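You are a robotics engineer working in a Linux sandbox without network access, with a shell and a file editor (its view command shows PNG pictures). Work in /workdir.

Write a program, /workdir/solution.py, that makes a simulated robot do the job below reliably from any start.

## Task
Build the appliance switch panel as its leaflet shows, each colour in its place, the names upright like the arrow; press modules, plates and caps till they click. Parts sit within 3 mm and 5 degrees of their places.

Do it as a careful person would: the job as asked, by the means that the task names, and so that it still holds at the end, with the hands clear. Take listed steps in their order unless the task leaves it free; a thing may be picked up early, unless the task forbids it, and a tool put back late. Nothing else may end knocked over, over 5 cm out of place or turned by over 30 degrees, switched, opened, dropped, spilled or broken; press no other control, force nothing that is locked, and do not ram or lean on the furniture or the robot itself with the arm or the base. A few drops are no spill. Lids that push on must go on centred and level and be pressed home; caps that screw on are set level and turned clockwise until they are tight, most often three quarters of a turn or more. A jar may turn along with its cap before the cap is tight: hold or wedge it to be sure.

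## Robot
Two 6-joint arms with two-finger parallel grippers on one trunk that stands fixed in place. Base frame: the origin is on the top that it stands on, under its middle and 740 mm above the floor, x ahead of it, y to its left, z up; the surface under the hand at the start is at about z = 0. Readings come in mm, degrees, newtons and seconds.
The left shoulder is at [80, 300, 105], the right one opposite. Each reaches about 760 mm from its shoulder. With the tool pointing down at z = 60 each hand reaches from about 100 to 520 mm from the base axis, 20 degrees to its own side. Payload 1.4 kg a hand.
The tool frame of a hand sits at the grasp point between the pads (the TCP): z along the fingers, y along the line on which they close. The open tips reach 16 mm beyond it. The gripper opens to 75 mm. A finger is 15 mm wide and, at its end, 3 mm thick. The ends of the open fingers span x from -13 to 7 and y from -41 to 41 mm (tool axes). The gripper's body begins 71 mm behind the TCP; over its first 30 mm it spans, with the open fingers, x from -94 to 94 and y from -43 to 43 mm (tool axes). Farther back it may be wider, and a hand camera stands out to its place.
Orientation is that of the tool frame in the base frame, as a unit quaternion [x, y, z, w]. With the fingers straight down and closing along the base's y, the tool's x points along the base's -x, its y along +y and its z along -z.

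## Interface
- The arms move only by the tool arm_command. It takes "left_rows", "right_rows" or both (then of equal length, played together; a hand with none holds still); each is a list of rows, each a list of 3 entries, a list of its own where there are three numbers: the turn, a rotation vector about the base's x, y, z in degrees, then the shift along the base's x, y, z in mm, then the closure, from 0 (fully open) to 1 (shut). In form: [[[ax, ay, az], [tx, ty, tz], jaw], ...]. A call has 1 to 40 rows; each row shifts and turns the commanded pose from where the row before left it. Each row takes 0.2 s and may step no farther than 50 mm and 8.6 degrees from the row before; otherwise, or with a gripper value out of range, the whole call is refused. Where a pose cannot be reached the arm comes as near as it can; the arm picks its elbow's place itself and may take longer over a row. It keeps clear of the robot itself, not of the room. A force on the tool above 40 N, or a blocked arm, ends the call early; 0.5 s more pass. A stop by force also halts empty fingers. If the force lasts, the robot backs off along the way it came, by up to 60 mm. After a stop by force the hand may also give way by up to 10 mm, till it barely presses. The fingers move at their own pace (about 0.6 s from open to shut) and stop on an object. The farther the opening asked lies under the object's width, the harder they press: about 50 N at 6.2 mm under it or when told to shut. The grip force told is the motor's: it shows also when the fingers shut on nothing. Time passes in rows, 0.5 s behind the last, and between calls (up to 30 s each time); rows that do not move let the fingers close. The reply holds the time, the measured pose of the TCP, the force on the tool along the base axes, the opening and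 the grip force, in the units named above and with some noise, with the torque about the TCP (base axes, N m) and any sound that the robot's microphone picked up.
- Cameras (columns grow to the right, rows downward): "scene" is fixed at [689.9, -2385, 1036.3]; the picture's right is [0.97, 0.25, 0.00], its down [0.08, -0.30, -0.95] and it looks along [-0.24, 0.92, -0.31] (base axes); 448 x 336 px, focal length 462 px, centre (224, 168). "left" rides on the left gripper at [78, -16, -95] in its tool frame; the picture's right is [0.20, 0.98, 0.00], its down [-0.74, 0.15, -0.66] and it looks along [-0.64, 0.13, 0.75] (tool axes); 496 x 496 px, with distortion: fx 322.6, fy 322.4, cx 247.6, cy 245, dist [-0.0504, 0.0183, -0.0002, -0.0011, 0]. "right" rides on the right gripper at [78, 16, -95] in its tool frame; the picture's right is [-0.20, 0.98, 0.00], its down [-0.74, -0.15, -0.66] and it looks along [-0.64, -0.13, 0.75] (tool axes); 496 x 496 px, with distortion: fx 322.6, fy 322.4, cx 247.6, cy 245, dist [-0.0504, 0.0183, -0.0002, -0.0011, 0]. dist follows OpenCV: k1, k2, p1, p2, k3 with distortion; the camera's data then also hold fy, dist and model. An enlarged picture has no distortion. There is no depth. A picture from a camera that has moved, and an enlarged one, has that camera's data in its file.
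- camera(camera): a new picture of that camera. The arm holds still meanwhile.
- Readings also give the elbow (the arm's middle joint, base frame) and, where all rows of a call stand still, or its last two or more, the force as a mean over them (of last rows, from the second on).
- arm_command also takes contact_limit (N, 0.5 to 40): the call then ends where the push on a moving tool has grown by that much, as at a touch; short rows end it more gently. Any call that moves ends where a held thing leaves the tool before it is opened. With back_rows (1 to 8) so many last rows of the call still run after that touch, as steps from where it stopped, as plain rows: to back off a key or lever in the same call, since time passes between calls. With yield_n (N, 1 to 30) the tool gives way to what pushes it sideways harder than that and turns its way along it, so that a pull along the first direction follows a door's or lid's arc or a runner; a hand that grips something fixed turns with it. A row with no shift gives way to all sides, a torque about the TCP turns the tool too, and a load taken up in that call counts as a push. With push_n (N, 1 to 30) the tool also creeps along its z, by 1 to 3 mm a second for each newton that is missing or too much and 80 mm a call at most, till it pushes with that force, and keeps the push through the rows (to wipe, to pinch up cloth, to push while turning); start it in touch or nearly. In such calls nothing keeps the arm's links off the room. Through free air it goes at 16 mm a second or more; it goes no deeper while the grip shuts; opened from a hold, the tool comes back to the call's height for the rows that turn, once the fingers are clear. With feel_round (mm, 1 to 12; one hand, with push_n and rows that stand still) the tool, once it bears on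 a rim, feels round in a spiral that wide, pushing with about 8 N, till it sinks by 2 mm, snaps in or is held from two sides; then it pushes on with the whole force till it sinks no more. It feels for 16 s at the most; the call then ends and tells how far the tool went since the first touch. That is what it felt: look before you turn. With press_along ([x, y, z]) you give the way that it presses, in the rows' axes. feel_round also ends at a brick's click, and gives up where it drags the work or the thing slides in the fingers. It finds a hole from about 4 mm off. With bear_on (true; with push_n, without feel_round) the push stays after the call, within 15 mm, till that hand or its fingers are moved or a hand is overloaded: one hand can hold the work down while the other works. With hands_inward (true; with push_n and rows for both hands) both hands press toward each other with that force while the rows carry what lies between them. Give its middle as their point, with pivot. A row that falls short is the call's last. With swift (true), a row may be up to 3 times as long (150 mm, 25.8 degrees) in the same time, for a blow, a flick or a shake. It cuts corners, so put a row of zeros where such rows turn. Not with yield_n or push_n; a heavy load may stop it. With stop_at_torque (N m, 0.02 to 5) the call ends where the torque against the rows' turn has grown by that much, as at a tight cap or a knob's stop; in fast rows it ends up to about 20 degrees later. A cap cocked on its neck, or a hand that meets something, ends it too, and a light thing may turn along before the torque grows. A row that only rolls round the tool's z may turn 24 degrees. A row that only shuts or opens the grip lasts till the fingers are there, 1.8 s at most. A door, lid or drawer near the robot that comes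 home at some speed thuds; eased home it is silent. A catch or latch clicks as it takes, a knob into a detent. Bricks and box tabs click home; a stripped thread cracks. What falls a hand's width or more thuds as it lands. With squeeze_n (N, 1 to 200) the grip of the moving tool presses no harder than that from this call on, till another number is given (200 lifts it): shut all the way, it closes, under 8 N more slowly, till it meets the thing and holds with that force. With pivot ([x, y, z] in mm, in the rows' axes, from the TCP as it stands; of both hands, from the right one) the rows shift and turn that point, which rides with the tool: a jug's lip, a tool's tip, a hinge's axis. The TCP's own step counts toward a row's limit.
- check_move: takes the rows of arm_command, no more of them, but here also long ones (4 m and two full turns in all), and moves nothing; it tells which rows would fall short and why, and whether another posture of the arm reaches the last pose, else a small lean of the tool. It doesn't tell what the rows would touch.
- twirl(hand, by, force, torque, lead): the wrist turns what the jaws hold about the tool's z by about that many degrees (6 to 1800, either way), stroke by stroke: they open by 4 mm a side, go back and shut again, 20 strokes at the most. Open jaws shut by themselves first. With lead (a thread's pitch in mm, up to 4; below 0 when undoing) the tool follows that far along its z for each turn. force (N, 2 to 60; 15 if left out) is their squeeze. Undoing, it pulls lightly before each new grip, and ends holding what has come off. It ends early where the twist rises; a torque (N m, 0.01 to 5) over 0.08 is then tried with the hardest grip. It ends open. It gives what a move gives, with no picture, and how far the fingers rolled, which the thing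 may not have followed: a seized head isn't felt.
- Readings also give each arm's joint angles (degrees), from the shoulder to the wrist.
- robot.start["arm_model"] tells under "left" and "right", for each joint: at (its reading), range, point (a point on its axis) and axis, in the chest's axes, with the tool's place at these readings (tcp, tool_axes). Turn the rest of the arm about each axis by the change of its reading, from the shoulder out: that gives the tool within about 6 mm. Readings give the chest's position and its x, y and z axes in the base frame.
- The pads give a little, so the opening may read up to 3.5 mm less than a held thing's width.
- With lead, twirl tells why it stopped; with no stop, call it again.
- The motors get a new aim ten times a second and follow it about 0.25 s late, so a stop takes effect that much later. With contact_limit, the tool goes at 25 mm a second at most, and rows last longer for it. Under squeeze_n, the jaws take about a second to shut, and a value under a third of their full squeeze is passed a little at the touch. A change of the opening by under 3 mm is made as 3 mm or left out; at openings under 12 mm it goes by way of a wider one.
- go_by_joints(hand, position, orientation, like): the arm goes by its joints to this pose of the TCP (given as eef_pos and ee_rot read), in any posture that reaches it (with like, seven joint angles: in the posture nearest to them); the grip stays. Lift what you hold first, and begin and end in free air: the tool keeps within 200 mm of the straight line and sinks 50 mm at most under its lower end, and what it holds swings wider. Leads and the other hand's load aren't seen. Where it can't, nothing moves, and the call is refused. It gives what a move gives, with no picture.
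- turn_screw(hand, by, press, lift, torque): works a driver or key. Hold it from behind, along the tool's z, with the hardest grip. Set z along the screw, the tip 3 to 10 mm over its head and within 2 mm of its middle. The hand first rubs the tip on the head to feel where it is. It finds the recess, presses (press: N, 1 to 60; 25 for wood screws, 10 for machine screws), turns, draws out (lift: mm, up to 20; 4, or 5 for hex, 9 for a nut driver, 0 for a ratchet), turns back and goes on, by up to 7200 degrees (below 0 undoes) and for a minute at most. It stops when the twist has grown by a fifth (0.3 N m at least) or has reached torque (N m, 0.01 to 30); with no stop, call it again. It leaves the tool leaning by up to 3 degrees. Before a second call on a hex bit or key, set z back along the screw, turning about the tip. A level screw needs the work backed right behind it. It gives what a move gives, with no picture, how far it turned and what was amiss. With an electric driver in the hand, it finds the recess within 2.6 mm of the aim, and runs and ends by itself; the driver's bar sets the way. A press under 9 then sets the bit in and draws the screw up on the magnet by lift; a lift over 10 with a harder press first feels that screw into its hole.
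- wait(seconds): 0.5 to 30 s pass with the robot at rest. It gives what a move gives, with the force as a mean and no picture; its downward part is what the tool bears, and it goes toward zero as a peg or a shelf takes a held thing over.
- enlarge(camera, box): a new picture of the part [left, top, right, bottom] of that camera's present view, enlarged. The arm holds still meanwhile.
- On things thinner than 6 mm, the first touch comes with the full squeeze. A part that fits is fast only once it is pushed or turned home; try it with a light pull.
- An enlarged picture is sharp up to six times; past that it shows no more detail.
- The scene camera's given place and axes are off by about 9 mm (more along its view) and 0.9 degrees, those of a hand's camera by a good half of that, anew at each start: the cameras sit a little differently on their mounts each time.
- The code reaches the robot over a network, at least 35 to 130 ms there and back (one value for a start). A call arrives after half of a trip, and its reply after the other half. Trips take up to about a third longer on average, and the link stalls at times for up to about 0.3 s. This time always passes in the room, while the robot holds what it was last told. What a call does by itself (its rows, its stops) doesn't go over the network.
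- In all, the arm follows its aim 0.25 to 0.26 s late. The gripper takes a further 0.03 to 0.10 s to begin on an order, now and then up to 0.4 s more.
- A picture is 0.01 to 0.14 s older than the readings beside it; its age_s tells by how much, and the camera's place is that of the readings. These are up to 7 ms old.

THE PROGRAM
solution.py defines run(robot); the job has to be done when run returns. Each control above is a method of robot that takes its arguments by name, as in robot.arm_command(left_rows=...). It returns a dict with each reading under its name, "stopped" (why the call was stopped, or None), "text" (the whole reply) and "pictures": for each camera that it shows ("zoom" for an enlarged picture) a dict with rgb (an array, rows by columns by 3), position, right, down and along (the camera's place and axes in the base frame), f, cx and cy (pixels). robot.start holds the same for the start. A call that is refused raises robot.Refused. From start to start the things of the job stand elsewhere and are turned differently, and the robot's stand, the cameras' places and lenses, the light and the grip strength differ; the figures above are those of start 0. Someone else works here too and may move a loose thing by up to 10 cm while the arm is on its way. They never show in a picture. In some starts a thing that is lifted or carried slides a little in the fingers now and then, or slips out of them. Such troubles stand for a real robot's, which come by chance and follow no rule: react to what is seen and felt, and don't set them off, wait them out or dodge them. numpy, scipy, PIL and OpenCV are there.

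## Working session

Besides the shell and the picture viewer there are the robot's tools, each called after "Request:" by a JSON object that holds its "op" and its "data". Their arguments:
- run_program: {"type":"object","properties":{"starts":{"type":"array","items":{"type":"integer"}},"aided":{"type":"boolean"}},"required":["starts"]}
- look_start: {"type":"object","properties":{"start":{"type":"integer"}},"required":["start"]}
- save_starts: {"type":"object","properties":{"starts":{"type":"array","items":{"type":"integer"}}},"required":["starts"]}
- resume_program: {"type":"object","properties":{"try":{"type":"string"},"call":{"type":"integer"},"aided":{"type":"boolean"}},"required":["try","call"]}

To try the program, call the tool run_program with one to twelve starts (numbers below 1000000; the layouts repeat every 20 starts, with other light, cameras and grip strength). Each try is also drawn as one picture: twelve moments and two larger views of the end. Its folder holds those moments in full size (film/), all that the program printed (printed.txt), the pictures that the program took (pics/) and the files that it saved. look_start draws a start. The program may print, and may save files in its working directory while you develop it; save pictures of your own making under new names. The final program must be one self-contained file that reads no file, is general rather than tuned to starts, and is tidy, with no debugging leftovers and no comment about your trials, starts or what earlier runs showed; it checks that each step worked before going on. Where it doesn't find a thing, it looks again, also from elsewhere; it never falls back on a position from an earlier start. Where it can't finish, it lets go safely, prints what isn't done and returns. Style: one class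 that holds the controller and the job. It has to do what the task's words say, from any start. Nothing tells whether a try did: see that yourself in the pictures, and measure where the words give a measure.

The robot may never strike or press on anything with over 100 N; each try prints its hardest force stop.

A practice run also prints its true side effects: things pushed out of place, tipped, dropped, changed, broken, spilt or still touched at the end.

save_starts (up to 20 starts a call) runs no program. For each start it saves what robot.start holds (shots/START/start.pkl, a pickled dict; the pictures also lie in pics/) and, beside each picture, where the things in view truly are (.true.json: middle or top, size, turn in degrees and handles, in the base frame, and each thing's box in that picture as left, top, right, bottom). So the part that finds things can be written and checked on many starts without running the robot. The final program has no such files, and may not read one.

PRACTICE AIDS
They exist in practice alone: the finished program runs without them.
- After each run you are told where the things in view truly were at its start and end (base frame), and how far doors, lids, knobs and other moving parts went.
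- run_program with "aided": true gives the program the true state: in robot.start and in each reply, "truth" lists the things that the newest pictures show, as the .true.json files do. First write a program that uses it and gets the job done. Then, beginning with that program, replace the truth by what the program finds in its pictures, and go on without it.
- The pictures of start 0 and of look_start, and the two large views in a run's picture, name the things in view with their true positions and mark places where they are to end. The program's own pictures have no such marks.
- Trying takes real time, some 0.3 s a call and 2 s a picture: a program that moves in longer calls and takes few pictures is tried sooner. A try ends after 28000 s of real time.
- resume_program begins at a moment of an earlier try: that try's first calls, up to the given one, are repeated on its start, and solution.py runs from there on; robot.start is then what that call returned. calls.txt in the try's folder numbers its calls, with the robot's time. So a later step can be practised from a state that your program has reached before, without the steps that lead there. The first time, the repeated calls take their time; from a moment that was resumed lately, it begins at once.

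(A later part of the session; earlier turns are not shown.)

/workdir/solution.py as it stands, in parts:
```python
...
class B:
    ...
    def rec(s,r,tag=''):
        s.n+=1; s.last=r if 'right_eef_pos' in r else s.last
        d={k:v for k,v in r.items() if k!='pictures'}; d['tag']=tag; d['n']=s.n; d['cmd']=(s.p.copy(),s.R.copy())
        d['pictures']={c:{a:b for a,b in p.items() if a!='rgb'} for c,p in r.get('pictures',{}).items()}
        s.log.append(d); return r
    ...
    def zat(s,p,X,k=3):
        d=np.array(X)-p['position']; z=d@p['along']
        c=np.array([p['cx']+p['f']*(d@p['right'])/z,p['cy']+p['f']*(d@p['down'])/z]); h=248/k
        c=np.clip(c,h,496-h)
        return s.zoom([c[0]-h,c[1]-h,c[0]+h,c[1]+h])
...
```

```bash
cd /workdir
cat > dev/p1_model.py <<'EOF'
"""Builds the appliance switch panel with the right arm, guided by its hand camera.

The arm's readings are too coarse for the fits of this kit, so every picture is matched against
an edge model of the kit. That gives the hand's true pose, and the joints are nudged until the
part stands over its place.

Poses are 4 x 4 matrices in mm. Unless said otherwise they are in the kit's frame: origin on the
table under the panel's middle, y along the panel's arrow, z up. A part's own frame lies in the
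middle of its underside.
"""
import itertools
from types import SimpleNamespace

import cv2
import numpy as np
from scipy.spatial import ConvexHull
from scipy.spatial.transform import Rotation

# Dimensions of the kit (mm).
BOARD_TOP, RAIL_TOP, RACK_TOP, TILE_TOP, BOX_TOP, PIN_TOP = 12.0, 20.0, 26.0, 34.1, 65.8, 72.0
SWITCH_ROW, FUSE_ROW = 40.0, -40.0
WINDOWS = (-42.0, -14.0, 14.0, 42.0)
RACK_HOLES = ((-165.0, -9.0), (-165.0, 27.0), (-165.0, 63.0), (-165.0, 99.0))
FRAME_HIGH, PLATE_HIGH, CAP_HIGH, FUSE_HIGH = 7.0, 12.0, 16.0, 25.0
FLANGE_LOW, FLANGE_TOP, MODULE_HIGH = 22.3, 30.2, 38.0

# The gripper, in the tool's frame.
FINGER_TIP, FINGER_HALF, FULL_OPENING = 16.0, 6.0, 75.0


def pose(turn=np.eye(3), at=(0, 0, 0)):
    matrix = np.eye(4)
    matrix[:3, :3], matrix[:3, 3] = turn, at
    return matrix


def shift(x=0.0, y=0.0, z=0.0):
    return pose(at=(x, y, z))


def spin(axis, degrees):
    return pose(Rotation.from_euler(axis, degrees, degrees=True).as_matrix())


def inverse(matrix):
    return pose(matrix[:3, :3].T, -matrix[:3, :3].T @ matrix[:3, 3])


def carry(matrix, points):
    return np.asarray(points, float) @ matrix[:3, :3].T + matrix[:3, 3]


def from_twist(twist):
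    """The pose of a shift (mm) and a rotation vector (degrees)."""
    return pose(Rotation.from_rotvec(twist[3:], degrees=True).as_matrix(), twist[:3])


def to_twist(matrix):
    return np.r_[matrix[:3, 3], Rotation.from_matrix(matrix[:3, :3]).as_rotvec(degrees=True)]


def gap(now, goal):
    """The shift and turn that take one pose to another, along the axes both are given in."""
    return to_twist(pose(goal[:3, :3] @ now[:3, :3].T, goal[:3, 3] - now[:3, 3]))


def squared(matrix):
    """The rotation nearest to a rounded one."""
    left, _, right = np.linalg.svd(np.asarray(matrix, float))
    return left @ right


def heading(matrix):
    return np.degrees(np.arctan2(matrix[1, 0], matrix[0, 0]))


def lean(matrix):
    return np.degrees(np.arccos(np.clip(matrix[2, 2], -1, 1)))


def levelled(matrix):
    return shift(*matrix[:3, 3]) @ spin("z", heading(matrix))


def pointing_down(yaw, pitch):
    """The tool looking along the heading yaw, its fingers leaning forward by pitch."""
    return spin("z", yaw) @ spin("y", 180 - pitch)


# A shape is a list of edge points, of upright cylinders and of convex solids that hide what lies
# behind them. An edge point is its place, its direction, the normals of the two faces that meet
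# there, and the radius by which the edge is rounded.

def new_shape(step=1.5):
    return SimpleNamespace(edges=[], posts=[], solids=[], corners=[], step=step)


def add_edge(shape, start, end, face_a=(0, 0, 0), face_b=(0, 0, 0), radius=0.0):
    start, end = np.array(start, float), np.array(end, float)
    length = np.linalg.norm(end - start)
    way, margin = (end - start) / length, min(1.0, 0.3 * length)
    for along in np.linspace(margin, length - margin, max(2, int(length / shape.step))):
        shape.edges.append([*(start + along * way), *way, *face_a, *face_b, radius])


def add_rectangle(shape, x, y, wide, deep, z, up=1, outward=1, radius=0.0):
    corners = [(x + a * wide / 2, y + b * deep / 2, z) for a, b in ((-1, -1), (1, -1), (1, 1), (-1, 1))]
    for k, side in enumerate(((0, -1, 0), (1, 0, 0), (0, 1, 0), (-1, 0, 0))):
        add_edge(shape, corners[k], corners[(k + 1) % 4], np.multiply(side, outward), (0, 0, up), radius)


def add_ring(shape, x, y, radius, z):
    for angle in np.linspace(0, 2 * np.pi, max(20, int(2 * np.pi * radius / shape.step)), endpoint=False):
        c, s = np.cos(angle), np.sin(angle)
        shape.edges.append([x + radius * c, y + radius * s, z, -s, c, 0, *[0] * 7])


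def add_solid(shape, corners):
    shape.solids.append(np.unique(ConvexHull(corners).equations.round(5), axis=0))
    shape.corners.extend(corners)


def add_block(shape, x, y, wide, deep, low, high):
    add_solid(shape, list(itertools.product((x - wide / 2, x + wide / 2), (y - deep / 2, y + deep / 2), (low, high))))


def add_outline(shape, x, y, wide, deep, low, high, radius=0.0):
    add_rectangle(shape, x, y, wide, deep, high, 1, 1, radius)
    add_rectangle(shape, x, y, wide, deep, low, -1, 1, radius)
    for a, b in itertools.product((-1, 1), repeat=2):
        corner = x + a * wide / 2, y + b * deep / 2
        add_edge(shape, (*corner, low), (*corner, high), (a, 0, 0), (0, b, 0), radius)


def add_box(shape, x, y, wide, deep, low, high, radius=0.0):
    add_outline(shape, x, y, wide, deep, low, high, radius)
    add_block(shape, x, y, wide, deep, low, high)


def add_post(shape, x, y, radius, low, high):
    shape.posts.append((x, y, radius, low, high))
    angles = np.linspace(0, 2 * np.pi, 12, endpoint=False)
    add_solid(shape, [(x + radius * np.cos(a), y + radius * np.sin(a), z) for a in angles for z in (low, high)])


def finished(shape):
    shape.edges, shape.corners = np.array(shape.edges, float).reshape(-1, 13), np.array(shape.corners, float)
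    return shape


def board_shape():
    shape = new_shape(3.0)
    add_box(shape, 0, 0, 740, 250, 0, BOARD_TOP)
    for x in (-350, -220, 220, 350):
        add_box(shape, x, 45.8, 8, 143.6, BOARD_TOP, RAIL_TOP)
    add_box(shape, -165, 45.1, 24.2, 140.3, BOARD_TOP, RACK_TOP)
    return finished(shape)


def panel_shape():
    shape = new_shape(2.0)
    add_box(shape, 0, 0, 230, 190, BOARD_TOP, TILE_TOP, 0.8)
    add_rectangle(shape, -95.1, 60.4, 26.1, 40.5, TILE_TOP)
    for y in (SWITCH_ROW, FUSE_ROW):
        add_outline(shape, 0, y, 146, 52, TILE_TOP, BOX_TOP, 0.5)
        add_rectangle(shape, 0, y, 116, 44, BOX_TOP, 1, -1, 0.5)
        for side in (-1, 1):
            add_block(shape, 0, y + 24 * side, 146, 4, TILE_TOP, BOX_TOP)
            add_block(shape, 65.5 * side, y, 15, 52, TILE_TOP, BOX_TOP)
            add_post(shape, 65 * side, y, 2.4, BOX_TOP, BOX_TOP + 3)
    return finished(shape)


def grid_shape(high, window_deep, underside, radius):
    """A frame or a front plate: a slab with four windows whose walls end at the underside."""
    shape = new_shape(2.0)
    add_outline(shape, 0, 0, 146, 52, 0, high, radius)
    for x in WINDOWS:
        add_rectangle(shape, x, 0, 21.9, window_deep, high, 1, -1, radius)
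        add_rectangle(shape, x, 0, 21.9, window_deep, underside, -1, -1, radius)
    for side in (-1, 1):
        add_block(shape, 0, side * (52 + window_deep) / 4, 146, (52 - window_deep) / 2, 0, high)
        add_block(shape, 63 * side, 0, 20, 52, 0, high)
        if underside == 0:
            add_ring(shape, 65 * side, 0, 2.6, high)
    for x in (-28, 0, 28):
        add_block(shape, x, 0, 6, 52, underside, high)
    return finished(shape)


def module_shape(has_hole):
    shape = new_shape(1.2)
    add_box(shape, 0, 0, 21, 32, 0, FLANGE_LOW, 1.6)
    add_box(shape, 0, 0, 26, 42, FLANGE_LOW, FLANGE_TOP, 0.3)
    if has_hole:
        add_box(shape, 0, 0, 20.6, 29.8, FLANGE_TOP, MODULE_HIGH, 0.3)
        add_ring(shape, 0, 0, 3.6, MODULE_HIGH)
    else:
        add_box(shape, 0, 0, 20.9, 29.9, FLANGE_TOP, MODULE_HIGH + 0.6, 1.5)
    return finished(shape)


def round_shape(radius, high, chamfer):
    shape = new_shape(0.8)
    add_post(shape, 0, 0, radius, 0, high - chamfer)
    add_ring(shape, 0, 0, radius, 0)
    add_ring(shape, 0, 0, radius, high - chamfer)
    return finished(shape)


def gripper_shape(opening):
    shape = new_shape(1.0)
    for side in (-1, 1):
        def at(x, y, z):
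            return x, side * (opening / 2 + y), z
        for start, end in (((-6, 0, 15.5), (-47.1, 2.4, -30)), ((5, 0.5, 16), (-5, 0.5, 16)),
                           ((6, 3.1, 15), (5.5, 8.2, -11.3)), ((5.5, 8.2, -11.3), (5.5, 19.4, -38)),
                           ((6, 0, 15), (7.6, 2.2, -38)), ((6, 0.3, 16), (6, 2.8, 16))):
            add_edge(shape, at(*start), at(*end))
        knee = [at(x, y, -11.3) for x in (7.5, -31) for y in (0.5, 8.8)]
        add_solid(shape, knee + [at(x, y, 16.6) for x in (6.6, -6.6) for y in (-0.4, 3.6)])
        add_solid(shape, knee + [at(x, y, -64) for x in (9, -80) for y in (2, 32)])
    add_block(shape, -30, 0, 110, 180, -110, -58)
    return finished(shape)


SHAPES = {
    "board": board_shape(),
    "panel": panel_shape(),
    "frame": grid_shape(FRAME_HIGH, 32.9, 0, 0.4),
    "plate": grid_shape(PLATE_HIGH, 31.5, PLATE_HIGH - 3, 0.2),
    "switch": module_shape(False),
    "holder": module_shape(True),
    "fuse": round_shape(3.1, FUSE_HIGH, 0.5),
    "cap": round_shape(7.3, CAP_HIGH, 1.5),
}


def edge_points(shape, eye):
    """A shape's edges from an eye in its frame: sharp places, places as drawn, and directions."""
    edges = shape.edges
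    sharp, way, face_a, face_b, radius = np.split(edges, (3, 6, 9, 12), axis=1)
    ray, both = eye - sharp, face_a + face_b
    rim = np.cross(way, ray)
    rim *= np.sign((rim * both).sum(1, keepdims=True)) / np.maximum(np.linalg.norm(rim, axis=1, keepdims=True), 1e-9)
    crease = ((ray * face_a).sum(1) > 0) & ((ray * face_b).sum(1) > 0)
    drawn = sharp + radius * (np.where(crease[:, None], both * np.sqrt(0.5), rim) - both)
    for x, y, size, low, high in shape.posts:
        toward = np.arctan2(eye[1] - y, eye[0] - x)
        aside = np.arccos(size / max(np.hypot(eye[0] - x, eye[1] - y), size))
        side = np.array([(x + size * np.cos(toward + s * aside), y + size * np.sin(toward + s * aside), z)
                         for s in (-1, 1) for z in np.arange(low + 0.6, high, shape.step)])
        sharp, drawn = np.vstack([sharp, side]), np.vstack([drawn, side])
        way = np.vstack([way, np.tile((0, 0, 1.0), (len(side), 1))])
    return sharp, drawn, way


def hidden_by(shape, eye, points):
    """Which points a shape's solids hide from an eye, all in the shape's frame."""
    hidden = np.zeros(len(points), bool)
    low, high = shape.corners.min(0), shape.corners.max(0)
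    ray = np.where(np.abs(eye - points) < 1e-9, 1e-9, eye - points)
    a, b = (low - points) / ray, (high - points) / ray
    near = np.nonzero(np.maximum(np.minimum(a, b).max(1), 0) <= np.minimum(np.maximum(a, b).min(1), 1))[0]
    for planes in shape.solids if len(near) else ():
        outside = points[near] @ planes[:, :3].T + planes[:, 3] + 0.25
        rate = ray[near] @ planes[:, :3].T
        cross = -outside / np.where(np.abs(rate) < 1e-9, 1e-9, rate)
        hidden[near] |= np.where(rate < 0, cross, 0).max(1) < np.where(rate >= 0, cross, 1).min(1)
    return hidden


def sample(image, pixels):
    """The image's values at an array of sub-pixel places."""
    flat = pixels.reshape(-1, 2).astype(np.float32)
    grid = np.vstack([flat, np.zeros((-len(flat) % 2048, 2), np.float32)]).reshape(-1, 2048, 2)
    values = cv2.remap(image, grid, None, cv2.INTER_LINEAR, borderMode=cv2.BORDER_REPLICATE)
    return values.reshape(grid.shape[0] * 2048, -1)[:len(flat)].reshape(*pixels.shape[:-1], -1)


def make_view(picture):
    """A picture without distortion, with its gradients and the camera's pose as read."""
    rgb = np.ascontiguousarray(picture["rgb"])
    focal = np.array([picture["f"], picture.get("fy", picture["f"])], float)
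    centre = np.array([picture["cx"], picture["cy"]], float) - 0.5
    if picture.get("dist") is not None:
        lens = np.array([[focal[0], 0, centre[0]], [0, focal[1], centre[1]], [0, 0, 1]])
        maps = cv2.initUndistortRectifyMap(lens, np.array(picture["dist"], float), None, lens,
                                           rgb.shape[1::-1], cv2.CV_32FC1)
        rgb = cv2.remap(rgb, *maps, cv2.INTER_CUBIC, borderMode=cv2.BORDER_REPLICATE)
    smooth = cv2.GaussianBlur(rgb.astype(np.float32), (0, 0), 0.8)
    axes = np.array([picture["right"], picture["down"], picture["along"]], float).T
    return SimpleNamespace(
        rgb=rgb, smooth=smooth, focal=focal, centre=centre, size=np.array(rgb.shape[1::-1]),
        dx=cv2.Sobel(smooth, cv2.CV_32F, 1, 0, scale=1 / 8), dy=cv2.Sobel(smooth, cv2.CV_32F, 0, 1, scale=1 / 8),
        light=cv2.GaussianBlur(smooth.mean(2), (0, 0), 2.0) + 25, read=pose(squared(axes), picture["position"]),
        camera=None, strengths=None)


def project(view, points):
    """The pixels of points given in the camera's frame."""
    return points[..., :2] / np.maximum(points[..., 2:], 1.0) * view.focal + view.centre


def image_edges(view, points, ways):
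    """The pixels and unit normals of edge points given in the camera's frame."""
    pixels = project(view, points)
    along = project(view, points + 0.1 * ways) - pixels
    along /= np.maximum(np.linalg.norm(along, axis=-1, keepdims=True), 1e-9)
    return pixels, np.stack([-along[..., 1], along[..., 0]], axis=-1)


def nearest_edges(view, pixels, normals, reach):
    """How far along its normal each pixel finds an edge of its own direction, and how clearly."""
    offsets = np.arange(-reach - 1, reach + 1.01, 0.5)
    along = np.c_[normals[:, 1], -normals[:, 0]]
    line = pixels[:, None] + offsets[:, None] * normals[:, None]
    band = line[:, :, None] + np.array([-1.5, 0, 1.5])[:, None] * along[:, None, None]
    dx, dy, light = sample(view.dx, band).mean(2), sample(view.dy, band).mean(2), sample(view.light, pixels)
    across = np.linalg.norm(dx * normals[:, None, :1] + dy * normals[:, None, 1:], axis=2) / light
    askew = np.linalg.norm(dx * along[:, None, :1] + dy * along[:, None, 1:], axis=2) / light
    inner = across[:, 1:-1]
    peak = (inner >= across[:, :-2]) & (inner > across[:, 2:]) & (inner > 0.012) & (inner > 1.6 * askew[:, 1:-1])
    merit = np.where(peak, np.sqrt(inner) * np.exp(-0.5 * (offsets[1:-1] / (0.7 * reach)) ** 2), 0)
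    row, best = np.arange(len(pixels)), merit.argmax(1) + 1
    before, top, after = across[row, best - 1], across[row, best], across[row, best + 1]
    distance = offsets[best] + 0.25 * (before - after) / np.minimum(before - 2 * top + after, -1e-9)
    found = merit.max(1) > 0
    return np.where(found, distance, 0), np.where(found, np.minimum(top / 0.05, 1), 0)


def fit_edges(view, points, ways, start, expected, spread, reaches):
    """The pose in the camera's frame at which edge points lie on the picture's edges.

    The expected pose holds it with the given spread along and about its own axes. Returns the
    pose and the share of the points that found their edge.
    """
    fitted, prior, share = start, np.diag(1 / np.square(spread, dtype=float)), 0.0
    zoom = max(1.0, view.focal[0] / 400) ** 0.6
    for reach in reaches if len(points) >= 8 else ():
        seen = carry(fitted, points)
        pixels, normals = image_edges(view, seen, ways @ fitted[:3, :3].T)
        distance, weight = nearest_edges(view, pixels, normals, round(reach * zoom))
        scaled = normals * view.focal / seen[:, 2:]
        pull = np.c_[scaled, -(scaled * seen[:, :2]).sum(1) / seen[:, 2]] @ fitted[:3, :3]
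        rates = np.c_[pull, np.radians(np.cross(points, pull))]
        strayed, step = to_twist(inverse(expected) @ fitted), np.zeros(6)
        for width in (0.6, 0.25, 0.25, 0.25):
            trust = 0.3 * weight / (1 + ((distance - rates @ step) / (width * reach * zoom)) ** 2) ** 2 / zoom ** 2
            step = np.linalg.solve(rates.T @ (rates * trust[:, None]) + prior,
                                   rates.T @ (trust * distance) - prior @ strayed)
        fitted = fitted @ from_twist(step)
        share = float(np.mean(weight * np.exp(-0.5 * ((distance - rates @ step) / zoom) ** 2)))
    return fitted, share


def edge_support(view, pixels, normals):
    """How strongly the picture has an edge of the right direction at or beside each pixel (0 to 1)."""
    if view.strengths is None:
        layers = []
        for angle in np.arange(8) * np.pi / 8:
            c, s = np.cos(angle), np.sin(angle)
            across = np.linalg.norm(c * view.dx + s * view.dy, axis=2)
            askew = np.linalg.norm(c * view.dy - s * view.dx, axis=2)
            strength = np.clip((across - 1.5 * askew) / view.light / 0.07, 0, 1).astype(np.float32)
            layers.append(cv2.GaussianBlur(strength, (0, 0), 1.2))
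        view.strengths = np.array(layers)
    layer = np.rint(np.arctan2(normals[..., 1], normals[..., 0]) * 8 / np.pi).astype(int) % 8
    x, y = np.rint(pixels[..., 0]).astype(int), np.rint(pixels[..., 1]).astype(int)
    inside = (x >= 0) & (x < view.size[0]) & (y >= 0) & (y < view.size[1])
    return view.strengths[layer, np.where(inside, y, 0), np.where(inside, x, 0)] * inside


def best_apart(scores, places, apart, count):
    """The indices of the best scores whose places lie at least so far apart."""
    scores, chosen = scores.astype(float), []
    while len(chosen) < count and scores.max() > 0:
        chosen.append(int(scores.argmax()))
        scores[np.linalg.norm(places - places[chosen[-1]], axis=1) < apart] = 0
    return chosen


def fit_from_afar(view, points, ways, expected, spread, reach, starts=4):
    """Like fit_edges, for edges that may lie up to reach pixels from where they are expected."""
    if len(points) < 8:
        return expected, 0.0
    few = slice(None, None, max(1, len(points) // 400))
    seen = carry(expected, points[few])
    pixels, normals = image_edges(view, seen, ways[few] @ expected[:3, :3].T)
    slides = np.array(list(itertools.product(np.arange(-reach, reach + 1, 2.0), repeat=2)))
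    scores = edge_support(view, pixels + slides[:, None], normals[None]).mean(1)
    depth = 1 / np.mean(1 / seen[:, 2])
    tries = [fit_edges(view, points[few], ways[few], shift(*(slides[k] * depth / view.focal)) @ expected,
                       expected, spread, (10, 8, 6, 4, 3) if reach > 20 else (6, 4, 3))
             for k in best_apart(scores, slides, 7, starts)]
    best = max(tries, key=lambda found: found[1])[0] if tries else expected
    return fit_edges(view, points, ways, best, expected, spread, (4, 3, 2))

EOF
cat > dev/p2_arm.py <<'EOF'

class PanelBuilder:
    """The right arm's controller and the job."""

    def __init__(self, robot):
        self.robot = robot
        self.reply = robot.start
        self.sounds = ""

        model = robot.start["arm_model"]["right"]
        self.joint_numbers = [k for k, axis in enumerate(model["axis"]) if np.any(axis)]
        chest = pose(squared(np.array(robot.start["chest axes"]).T), robot.start["chest position"])
        axes = np.array(model["axis"], float)[self.joint_numbers] @ chest[:3, :3].T
        self.joint_axes = axes / np.linalg.norm(axes, axis=1, keepdims=True)
        self.joint_points = carry(chest, np.array(model["point"])[self.joint_numbers])
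        self.joint_zero = np.array(model["at"], float)[self.joint_numbers]
        self.joint_range = np.array(model["range"], float)[self.joint_numbers]
        self.tool_zero = chest @ pose(squared(np.array(model["tool_axes"]).T), model["tcp"])

        self.joints = self.read_joints()        # as read
        self.offsets = np.zeros(6)              # true angles less the read ones
        self.aim = self.forward(self.joints)    # the commanded pose, base frame
        self.lag = np.tile((0.55, 0.95, 0.7, 0.8, 0.7, 0.65), (2, 1))  # friction, each way
        self.jaw = 0.0

        self.kit = np.eye(4)                    # the kit in the base frame
        self.view = make_view(robot.start["pictures"]["right"])
        self.mount = inverse(self.read_tool()) @ self.view.read     # the camera in the tool's frame
        self.things = []
        self.held, self.grip = None, None       # the part in the hand, and its pose in the tool's frame

    # ------------------------------------------------------------------ kinematics

    def read_tool(self):
        return pose(Rotation.from_quat(self.reply["right_ee_rot"]).as_matrix(), self.reply["right_eef_pos"])

    def read_joints(self):
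        """The joint angles, made finer than they are told by the tool's pose."""
        angles = np.array(self.reply["right_joint angles"], float)[self.joint_numbers]
        tool, rates = self.forward(angles), self.jacobian(angles)
        weights = np.r_[[10.0] * 3, [14.0] * 3]
        system = np.vstack([rates * weights[:, None], 14 * np.eye(6)])
        wanted = np.r_[gap(tool, self.read_tool()) * weights, np.zeros(6)]
        return angles + np.linalg.lstsq(system, wanted, rcond=None)[0]

    def links(self, angles):
        """The motion of each link from the model's posture, from the shoulder out."""
        turns = Rotation.from_rotvec(self.joint_axes * (angles - self.joint_zero)[:, None], degrees=True).as_matrix()
        steps = [pose(turn, point - turn @ point) for turn, point in zip(turns, self.joint_points)]
        return list(itertools.accumulate(steps, np.matmul))

    def forward(self, angles):
        return self.links(angles)[-1] @ self.tool_zero

    def jacobian(self, angles, point=None):
        """The shift of a point on the tool (the TCP by default) and the turn for a degree of each joint."""
        links = self.links(angles)
        point = (links[-1] @ self.tool_zero)[:3, 3] if point is None else point
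        axes = np.array([link[:3, :3] @ axis for link, axis in zip(links, self.joint_axes)])
        places = np.array([carry(link, place) for link, place in zip(links, self.joint_points)])
        return np.c_[np.radians(np.cross(axes, point - places)), axes].T

    def solve(self, goal, angles):
        """The joint angles near the given ones for a tool pose in the base frame, or None."""
        angles = np.array(angles, float)
        for _ in range(40):
            error = gap(self.forward(angles), goal)
            if np.abs(error).max() < 0.005:
                return angles
            rates = self.jacobian(angles)
            step = np.linalg.solve(rates.T @ rates + 1e-4 * np.eye(6), rates.T @ error)
            angles += step / max(1.0, np.abs(step).max() / 20)
            angles[2] = max(angles[2], 15.0)
        return None

    def posture(self, tool, margin=1.5):
        """The readings at which the tool truly has this pose, or None if the arm can't take it."""
        goal = self.kit @ tool
        bearing = np.degrees(np.arctan2(*(goal[:2, 3] - self.joint_points[0, :2])[::-1]))
        roll = (bearing - heading(goal)) % 360 - 180
        angles = self.solve(goal, (bearing, 20, 85, 65, 90, roll))
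        if angles is None:
            return None
        angles -= self.offsets
        inside = (angles > self.joint_range[:, 0] + margin) & (angles < self.joint_range[:, 1] - margin)
        return angles if inside.all() and angles[2] > 20 + 2 * margin else None

    def easy_posture(self, tool):
        """Like posture, but the tool leans outward as far as it must to get to its place."""
        outward = inverse(self.kit)[:3, :3] @ np.r_[(self.kit @ tool)[:2, 3] - self.joint_points[0, :2], 0]
        hinge = np.cross(outward, (0, 0, 1)) / np.linalg.norm(outward)
        for tilt in range(0, 61, 2):
            angles = self.posture(pose(from_twist(np.r_[0, 0, 0, hinge * tilt])[:3, :3] @ tool[:3, :3], tool[:3, 3]), 3)
            if angles is not None:
                return angles
        raise RuntimeError("a place is out of the arm's reach")

    def tool_at(self, angles):
        return inverse(self.kit) @ self.forward(angles + self.offsets)

    @property
    def tool(self):
        return self.tool_at(self.joints)

    @property
    def opening(self):
        return self.reply["right_gripper_width"]

    # ------------------------------------------------------------------ motion

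    def take_reply(self, reply):
        self.reply = reply
        self.joints = self.read_joints()
        self.sounds += reply["text"]

    def play(self, postures, **options):
        """Commands one posture a row, putting in more rows where a step would be too long."""
        rows = []
        for angles in postures:
            goal = self.forward(angles)
            step = gap(self.aim, goal)
            count = int(max(np.linalg.norm(step[:3]) / 45, np.linalg.norm(step[3:]) / 8)) + 1
            rows += [[(step[3:] / count).tolist(), (step[:3] / count).tolist(), self.jaw]] * count
            self.aim = goal
        for first in range(0, len(rows), 40):
            self.take_reply(self.robot.arm_command(right_rows=rows[first:first + 40], **options))
            if self.reply["stopped"] or "out of reach" in self.reply["text"]:
                self.regain_aim()
                return False
        return True

    def regain_aim(self):
        """After a call that was cut short, the command is where the arm has got to."""
        self.aim = self.forward(self.joints)

    def lead(self, step):
        """What the command has to add to a step of the joints to overcome their friction."""
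        return np.where(step > 0, self.lag[0], -self.lag[1]) * (step != 0)

    def follow(self, postures, pace=25.0):
        """Goes through the postures at so many mm a row, with the joints' friction made up for."""
        path = [self.joints]
        for goal in postures:
            start, step = path[-1], gap(self.forward(path[-1]), self.forward(goal))
            count = int(max(np.linalg.norm(step[:3]) / pace, np.abs(goal - start).max() / 7)) + 1
            path += [start + (goal - start) * k / count for k in range(1, count + 1)]
        aims = []
        for before, angles in zip(path, path[1:]):
            step = angles - before
            aims.append(angles + 0.7 * self.lead(step) * np.minimum(np.abs(step) / 0.15, 1))
        return self.play(aims + [aims[-1], path[-1]])

    def straight(self, tool, pace=12.0):
        """Moves the tool along a straight line to a pose."""
        start = self.tool
        step = gap(start, tool)
        count = int(np.linalg.norm(step[:3]) / 12) + 1
        stops = [pose(from_twist(step * k / count)[:3, :3] @ start[:3, :3], start[:3, 3] + step[:3] * k / count)
                 for k in range(1, count + 1)]
        postures = [self.posture(stop) for stop in stops]
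        return self.follow([self.easy_posture(stop) if angles is None else angles
                            for stop, angles in zip(stops, postures)], pace)

    def travel(self, tool, height):
        """Rises to a height, swings across to above a pose and comes down to it."""
        def raised(low):
            return shift(z=max(0.0, height - low[2, 3])) @ low

        def column(low):
            rise = raised(low)[2, 3] - low[2, 3]
            return [self.easy_posture(shift(z=z) @ low) for z in np.linspace(0, rise, int(rise / 20) + 2)[1:]]

        up, down = column(self.tool), column(tool)[::-1]
        across = []
        for share in np.linspace(0, 1, int(np.abs(down[0] - up[-1]).max() / 6) + 2)[1:-1]:
            between = self.tool_at(up[-1] + share * (down[0] - up[-1]))
            between[2, 3] = (1 - share) * raised(self.tool)[2, 3] + share * raised(tool)[2, 3]
            across.append(self.easy_posture(between))
        goal = self.posture(tool)
        return self.follow(up + across + down + [self.easy_posture(tool) if goal is None else goal], 30.0)

    def nudge(self, point, error, tolerance):
        """Lessens the error of a point on the tool with a short pulse of a few joints.

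        A joint sticks and then slips by a scattered amount, so only the joints move whose gain
        outweighs their scatter. The pulses' strength is learnt from how far they went.
        """
        turn = np.kron(np.eye(2), self.kit[:3, :3].T)
        rates = turn @ self.jacobian(self.joints + self.offsets, carry(self.kit, point)) / tolerance[:, None]
        wanted, best, step = error / tolerance, np.inf, np.zeros(6)
        for moving in itertools.product((False, True), repeat=6):
            used = rates[:, moving]
            sizes = (used ** 2).sum(0)
            part = np.linalg.solve(used.T @ used + np.diag(0.005 * sizes + 1e-6), used.T @ wanted)
            scatter = np.minimum(0.05 + 0.35 * np.abs(part), 0.16)
            cost = ((wanted - used @ part) ** 2).sum() + 0.6 * (sizes * scatter ** 2).sum()
            if any(moving) and cost < best:
                best, step = cost, np.zeros(6)
                step[list(moving)] = part
        before = self.joints
        self.play([before + step + self.lead(step)] * 2 + [before + step] * 2)
        short = np.abs(step) - (self.joints - before) * np.sign(step)
        for k in np.nonzero(step)[0]:
            stuck = short[k] > 0.8 * abs(step[k])
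            change = max(0.12, 0.5 * short[k]) if stuck else 0.5 * short[k]
            way = int(step[k] < 0)
            self.lag[way, k] = np.clip(self.lag[way, k] + np.clip(change, -0.25, 0.25), 0.1, 2.5)

    def set_opening(self, opening, **options):
        self.jaw = float(np.clip(1 - opening / FULL_OPENING, 0, 1))
        self.play([self.joints] * (6 if options else 3), **options)

EOF
cat > dev/p3_see.py <<'EOF'
    # ------------------------------------------------------------------ seeing

    def add_thing(self, kind, place, colour=None):
        thing = SimpleNamespace(kind=kind, shape=SHAPES[kind], pose=place, colour=colour, placed=False)
        self.things.append(thing)
        return thing

    def visible_edges(self, view, things, far=430.0):
        """The edge points of things that nothing hides in a view, and their directions."""
        eye, tool = view.camera[:3, 3], view.camera @ inverse(self.mount)
        parts = []
        for thing in things:
            sharp, drawn, ways = edge_points(thing.shape, carry(inverse(thing.pose), eye))
            parts.append(np.c_[carry(thing.pose, sharp), carry(thing.pose, drawn), ways @ thing.pose[:3, :3].T])
        edges = np.vstack(parts)
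        seen = carry(inverse(view.camera), edges[:, :3])
        pixels = project(view, seen)
        edges = edges[(seen[:, 2] > 30) & (seen[:, 2] < far) & (pixels > 5).all(1) & (pixels < view.size - 6).all(1)]
        hiders = [(gripper_shape(self.opening), tool)] + [(thing.shape, thing.pose) for thing in self.things]
        for shape, place in hiders:
            back = inverse(place)
            edges = edges[~hidden_by(shape, carry(back, eye), carry(back, edges[:, :3]))]
        return edges[:, 3:6], edges[:, 6:]

    def calibrate_mount(self, view):
        """Finds the camera's true place on the hand from the fingers in a picture."""
        _, points, ways = edge_points(gripper_shape(self.opening), self.mount[:3, 3])
        told = inverse(self.mount)
        fits = [fit_from_afar(view, points, ways, shift(z=depth) @ told, (7, 7, 7, 0.4, 0.4, 0.4), 40, 2)
                for depth in (-14, -7, 0, 7, 14)]
        fitted, share = max(fits, key=lambda found: found[1])
        if share > 0.6:
            self.mount = inverse(fitted)
        return share > 0.6

    def take_view(self):
        self.view = make_view(self.robot.camera(camera="right")["pictures"]["right"])
        self.view.camera = self.tool @ self.mount
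        if self.held:
            self.held.pose = self.tool @ self.grip
        return self.view

    def fit_camera(self, view, things, reach, spread):
        """The camera's pose from the things in a view, and the share of their edges that agrees."""
        pivot = view.camera @ inverse(self.mount)
        points, ways = self.visible_edges(view, things)
        fitted, share = fit_from_afar(view, carry(inverse(pivot), points), ways @ pivot[:3, :3],
                                      inverse(self.mount), spread, reach)
        return pivot @ inverse(fitted), share if len(points) > 60 else 0.0

    def look(self, without=None, settled=False):
        """Takes a picture and learns from it where the hand truly is."""
        view = self.take_view()
        things = [thing for thing in self.things if thing is not self.held and thing is not without]
        searches = ((4, (1, 1, 1, 0.4, 0.4, 0.4)), (16, (3, 3, 3, 1, 1, 1)), (44, (8, 8, 8, 3, 3, 3)))
        for reach, spread in searches[0 if settled else 1:]:
            camera, view.share = self.fit_camera(view, things, reach, spread)
            if view.share > 0.55:
                break
        angles = self.solve(self.kit @ camera @ inverse(self.mount), self.joints + self.offsets)
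        if view.share < 0.4 or angles is None:
            return False
        view.camera, self.offsets = camera, angles - self.joints
        if self.held:
            self.held.pose = self.tool @ self.grip
        return True

    def fit_thing(self, thing, spread, reach=0, view=None):
        """A thing's pose in a view, near where it is believed to be, and the share of edges that agrees."""
        view = view or self.view
        points, ways = self.visible_edges(view, [thing])
        points, ways = carry(inverse(thing.pose), points), ways @ thing.pose[:3, :3]
        expected = inverse(view.camera) @ thing.pose
        if reach:
            fitted, share = fit_from_afar(view, points, ways, expected, spread, reach)
        else:
            fitted, share = fit_edges(view, points, ways, expected, expected, spread, (4, 3, 2, 2))
        return view.camera @ fitted, share

EOF
cat > dev/debug.py <<'EOF'

import time,pickle
np.set_printoptions(precision=2,suppress=True,linewidth=220)
class Dev(PanelBuilder):
    nv=0;nc=0
    def take_reply(self,reply):
        super().take_reply(reply);self.nc+=1
        x=[l for l in reply['text'].split('\n') if not l.startswith(('left_','right_','chest','clock','right joints allow'))]
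        if x or reply['stopped']: print('   !!',self.nc,reply['clock'],reply['stopped'],x)
    def take_view(self):
        self.nc+=1;self.nv+=1
        return super().take_view()
    def overlay(self,name,view=None,k=2):
        v=view or self.view;im=cv2.resize(v.rgb[...,::-1],None,fx=k,fy=k,interpolation=cv2.INTER_CUBIC)
        for things,c in (([t for t in self.things if t is not self.held],(0,255,0)),([self.held] if self.held else [],(255,0,255))):
            if things:
                P,_=self.visible_edges(v,things)
                for x,y in ((project(v,carry(inverse(v.camera),P))+.5)*k).astype(int): im[y-1:y+1,x]=c
        cv2.imwrite(f'o{self.nc:04d}_{name}.jpg',im[::-1,::-1],[1,92])
    def nominal(self):
        self.kit=shift(357,-279,0)@spin('z',-45)
        a=self.add_thing;a('board',np.eye(4));a('panel',np.eye(4))
        for y in (4,90): a('frame',shift(-285,y,20));a('plate',shift(285,y,20))
        for k in range(4):
            a('holder',shift(-160-60*k,-85,12));a('switch',shift(160+60*k,-85,12),('yellow','blue','red','green')[k])
            a('cap',shift(163.4,-22+43*k,12));a('fuse',shift(*RACK_HOLES[k],15.2),('black','red','red','black')[k])
EOF
cat > dev/build.sh <<'EOF'
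#!/bin/bash
cd /workdir/dev
if [ -z "$1" ]; then cat p1_model.py p2_arm.py p3_see.py p4_job.py > ../solution.py
else cat p1_model.py p2_arm.py p3_see.py p4_job.py debug.py $1 > ../solution.py; fi
python3 -c "import ast;ast.parse(open('/workdir/solution.py').read())"
EOF
chmod +x dev/build.sh
cat > dev/p4_job.py <<'EOF'
    # ------------------------------------------------------------------ handling

    def align(self, measure, tolerance, tries=25, good_enough=1.0):
        """Nudges the arm until a pose that rides with the tool meets its goal.

        measure takes a picture and gives both poses, or None if it can't tell.
        """
        tolerance = np.array(tolerance, float)
        for attempt in range(tries):
            poses = measure(attempt > 0)
            if poses is None:
                return False
            error = gap(*poses)
            self.trace(attempt, error)
            if np.abs(error / tolerance).max() < 1 + (good_enough - 1) * attempt / tries:
                return True
            self.nudge(poses[0][:3, 3], error, tolerance)
        return False

    def trace(self, attempt, error):
        print("     al", attempt, error, round(self.view.share, 2))

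EOF
cat > dev/t1.py <<'EOF'
def run(robot):
    b=Dev(robot);b.nominal()
    m=b.mount;print(b.calibrate_mount(b.view),to_twist(inverse(m)@b.mount))
    b.travel(shift(0,-20,150)@pointing_down(60,10),150);t=time.process_time()
    print(b.look(),b.view.share,b.offsets,time.process_time()-t);b.overlay('a')
    for P,yaw,pitch in (((0,40,110),0,10),((-285,90,70),0,10),((-300,-85,80),90,10),((300,-85,90),0,22),((0,-40,115),90,10)):
        goal=shift(*P)@pointing_down(yaw,pitch)
        b.travel(goal,125);t=time.process_time();o=b.offsets;T=b.tool
        print(b.look(),b.view.share,b.offsets,'jump',gap(T,b.tool),time.process_time()-t);b.overlay('b')
        tip=shift(z=30)
        def measure(settled):
            return (b.tool@tip,goal@tip) if b.look(settled=settled) else None
        print(b.align(measure,(.3,.3,1.5,1,1,.6)),b.lag.ravel())
    # stiffness test on the board
    goal=shift(-60,-110,12+16+8)@pointing_down(50,8);b.jaw=1.
    goal=shift(0,-84,34+16+6)@pointing_down(50,8)
    b.travel(goal,120);b.align(measure,(1,1,1.5,1,1,1))
    K=np.array([80,80,80,10,10,10])*np.pi/180*1000
    q0=b.joints.copy();J=b.jacobian(q0+b.offsets,carry(b.kit@b.tool,(0,0,16)))
    q0[1]+=6/-J[2,1]
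    for F in (0,5,10,15,20,25,30,34,20,10,0):
        q=q0+(J[:3].T@np.array([0,0,-F]))*180/np.pi/K
        b.play([q]*4);b.look();print(F,'F',b.reply['right_mean force'],b.reply['right_wrist_torque'],'cmd-q',q-b.joints,'off',b.offsets,'true',gap(goal@shift(z=16),b.tool@shift(z=16)))
    b.straight(shift(z=30)@goal)
EOF
dev/build.sh t1.py
```

```text
(no output)
```

Request:
{"op": "run_program", "data": {"starts": [14]}}

```text
start 14: the program ran to its end; ended at 217 s after 216 calls; force stops 0; side effects: none; picture: runs/010_start14/film.png
truly, at the start (base frame, mm): grid frame middle [219.0, -14.0, 24.0], turned -45.0 degrees; grid frame middle [158.0, -75.0, 24.0], turned -45.0 degrees; front plate middle [622.0, -417.0, 26.0], turned -45.0 degrees; front plate middle [561.0, -478.0, 26.0], turned -45.0 degrees; red switch module middle [495.0, -537.0, 31.0], turned -45.0 degrees; fuse holder middle [184.0, -226.0, 31.0], turned -45.0 degrees; yellow switch module middle [410.0, -453.0, 31.0], turned -45.0 degrees; fuse holder middle [141.0, -184.0, 31.0], turned -45.0 degrees; green switch module middle [537.0, -580.0, 31.0], turned -45.0 degrees; fuse holder middle [99.0, -141.0, 31.0], turned -45.0 degrees; blue switch module middle [453.0, -495.0, 31.0], turned -45.0 degrees; fuse holder middle [57.0, -99.0, 31.0], turned -45.0 degrees; tiled switch panel middle [357.0, -279.0, 42.0], turned -45.0 degrees; switch kit board middle [357.0, -279.0, 13.0], turned -45.0 degrees
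truly, at the end (base frame, mm): front plate middle [622.0, -417.0, 26.0], turned -45.0 degrees; front plate middle [562.0, -478.0, 26.0], turned -45.0 degrees; red switch module middle [495.0, -537.0, 31.0], turned -45.0 degrees; fuse holder middle [184.0, -226.0, 31.0], turned -45.0 degrees; fuse cap middle [457.0, -410.0, 20.0], turned -45.0 degrees; yellow switch module middle [410.0, -452.0, 31.0], turned -45.0 degrees; fuse holder middle [142.0, -184.0, 31.0], turned -45.0 degrees; green switch module middle [538.0, -580.0, 31.0], turned -45.0 degrees; blue switch module middle [453.0, -495.0, 31.0], turned -45.0 degrees; fuse holder middle [57.0, -99.0, 31.0], turned -45.0 degrees; tiled switch panel middle [357.0, -279.0, 42.0], turned -45.0 degrees; switch kit board middle [357.0, -279.0, 13.0], turned -45.0 degrees; switch panel leaflet middle [614.0, -167.0, 133.0], turned -42.0 degrees
  3.03 -2.2   0.82 -0.5   0.13] 0.82
     al 16 [ 2.98  3.1  -2.22  0.9  -0.6   0.13] 0.82
     al 17 [ 3.21  3.33 -2.29  1.18 -0.99  0.15] 0.81
     al 18 [ 2.93  3.12 -2.12  0.88 -0.6   0.15] 0.83
     al 19 [ 3.13  3.34 -2.2   1.11 -0.95  0.17] 0.81
     al 20 [ 3.34  3.55 -2.31  1.43 -1.34  0.18] 0.8
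     al 21 [ 2.95  2.99 -1.93  0.62 -0.67  0.31] 0.82
     al 22 [ 2.93  3.2  -1.96  0.77 -0.89 -0.11] 0.82
     al 23 [ 3.08  3.35 -2.01  0.94 -1.15 -0.09] 0.83
     al 24 [ 2.66  3.23 -1.81  0.76 -0.58 -0.06] 0.82
0 F [-3.45, 0.25, 2.78] [0.02, -0.17, -0.04] cmd-q [ 0.03  1.26  0.13 -0.27 -0.09  0.02] off [-0.47 -3.04  2.54 -2.68  0.31  1.45] true [-2.78 -3.83  1.28 -1.3   1.09 -0.04]
5 F [-2.31, -0.5, 6.42] [0.05, -0.2, -0.03] cmd-q [-0.07  1.59  1.04 -0.87 -0.51 -0.02] off [-0.57 -3.07  2.6  -2.71  0.29  1.42] true [-3.13 -5.13 -0.07 -1.84  1.38 -0.08]
10 F [-1.44, -0.73, 7.8] [0.14, -0.18, -0.04] cmd-q [ 0.07  1.36  1.63 -1.68 -1.09  0.04] off [-0.38 -2.9   2.5  -2.67  0.66  1.6 ] true [-5.15 -9.5  -4.73 -3.55  2.31 -0.21]
15 F [0.36, -0.81, 11.98] [0.04, -0.23, 0.01] cmd-q [ 0.07  2.13  2.07 -1.97 -1.37 -0.  ] off [-0.39 -2.87  2.46 -2.66  0.72  1.58] true [ -6.06 -11.06  -6.17  -3.88   2.43  -0.27]
20 F [-0.18, -0.52, 16.72] [0.04, -0.33, 0.0] cmd-q [ 0.13  2.86  2.9  -2.36 -1.47  0.02] off [-0.34 -2.91  2.45 -2.65  0.76  1.6 ] true [ -6.05 -11.07  -6.18  -3.89   2.45  -0.27]
25 F [-0.06, -0.91, 21.99] [0.06, -0.48, -0.05] cmd-q [ 0.1   3.62  3.71 -2.78 -1.59 -0.  ] off [-0.37 -2.95  2.45 -2.68  0.77  1.58] true [ -6.05 -11.07  -6.2   -3.88   2.44  -0.27]
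30 F [1.01, -0.68, 25.9] [0.06, -0.49, -0.04] cmd-q [ 0.14  4.07  4.23 -3.15 -1.67  0.01] off [-0.35 -3.28  2.16 -2.68  0.81  1.59] true [ -6.05 -11.07  -6.22  -3.86   2.45  -0.28]
34 F [1.37, -0.38, 28.23] [-0.05, -0.23, -0.06] cmd-q [ 0.16  4.38  4.9  -3.52 -1.85  0.09] off [-0.32 -3.6   2.17 -2.73  0.75  1.67] true [ -6.05 -11.06  -6.22  -3.87   2.45  -0.28]
20 F [-0.28, -0.31, 18.99] [-0.02, -0.17, -0.01] cmd-q [ 0.1   2.88  2.88 -2.38 -1.47  0.06] off [-0.38 -2.94  2.46 -2.71  0.74  1.63] true [ -6.04 -11.07  -6.19  -3.85   2.42  -0.28]
10 F [-0.3, -0.36, 9.73] [-0.04, -0.08, 0.0] cmd-q [ 0.02  1.4   1.23 -1.57 -1.23  0.02] off [-0.46 -2.81  2.43 -2.65  0.69  1.59] true [ -6.05 -11.06  -6.18  -3.86   2.45  -0.27]
0 F [-1.99, -0.13, -0.03] [-0.06, -0.02, -0.01] cmd-q [ 0.13 -0.09 -0.36 -0.81 -1.01  0.08] off [-0.38 -2.74  2.47 -2.65  0.58  1.63] true [ -6.07 -11.    -6.11  -3.82   2.48  -0.28]
```

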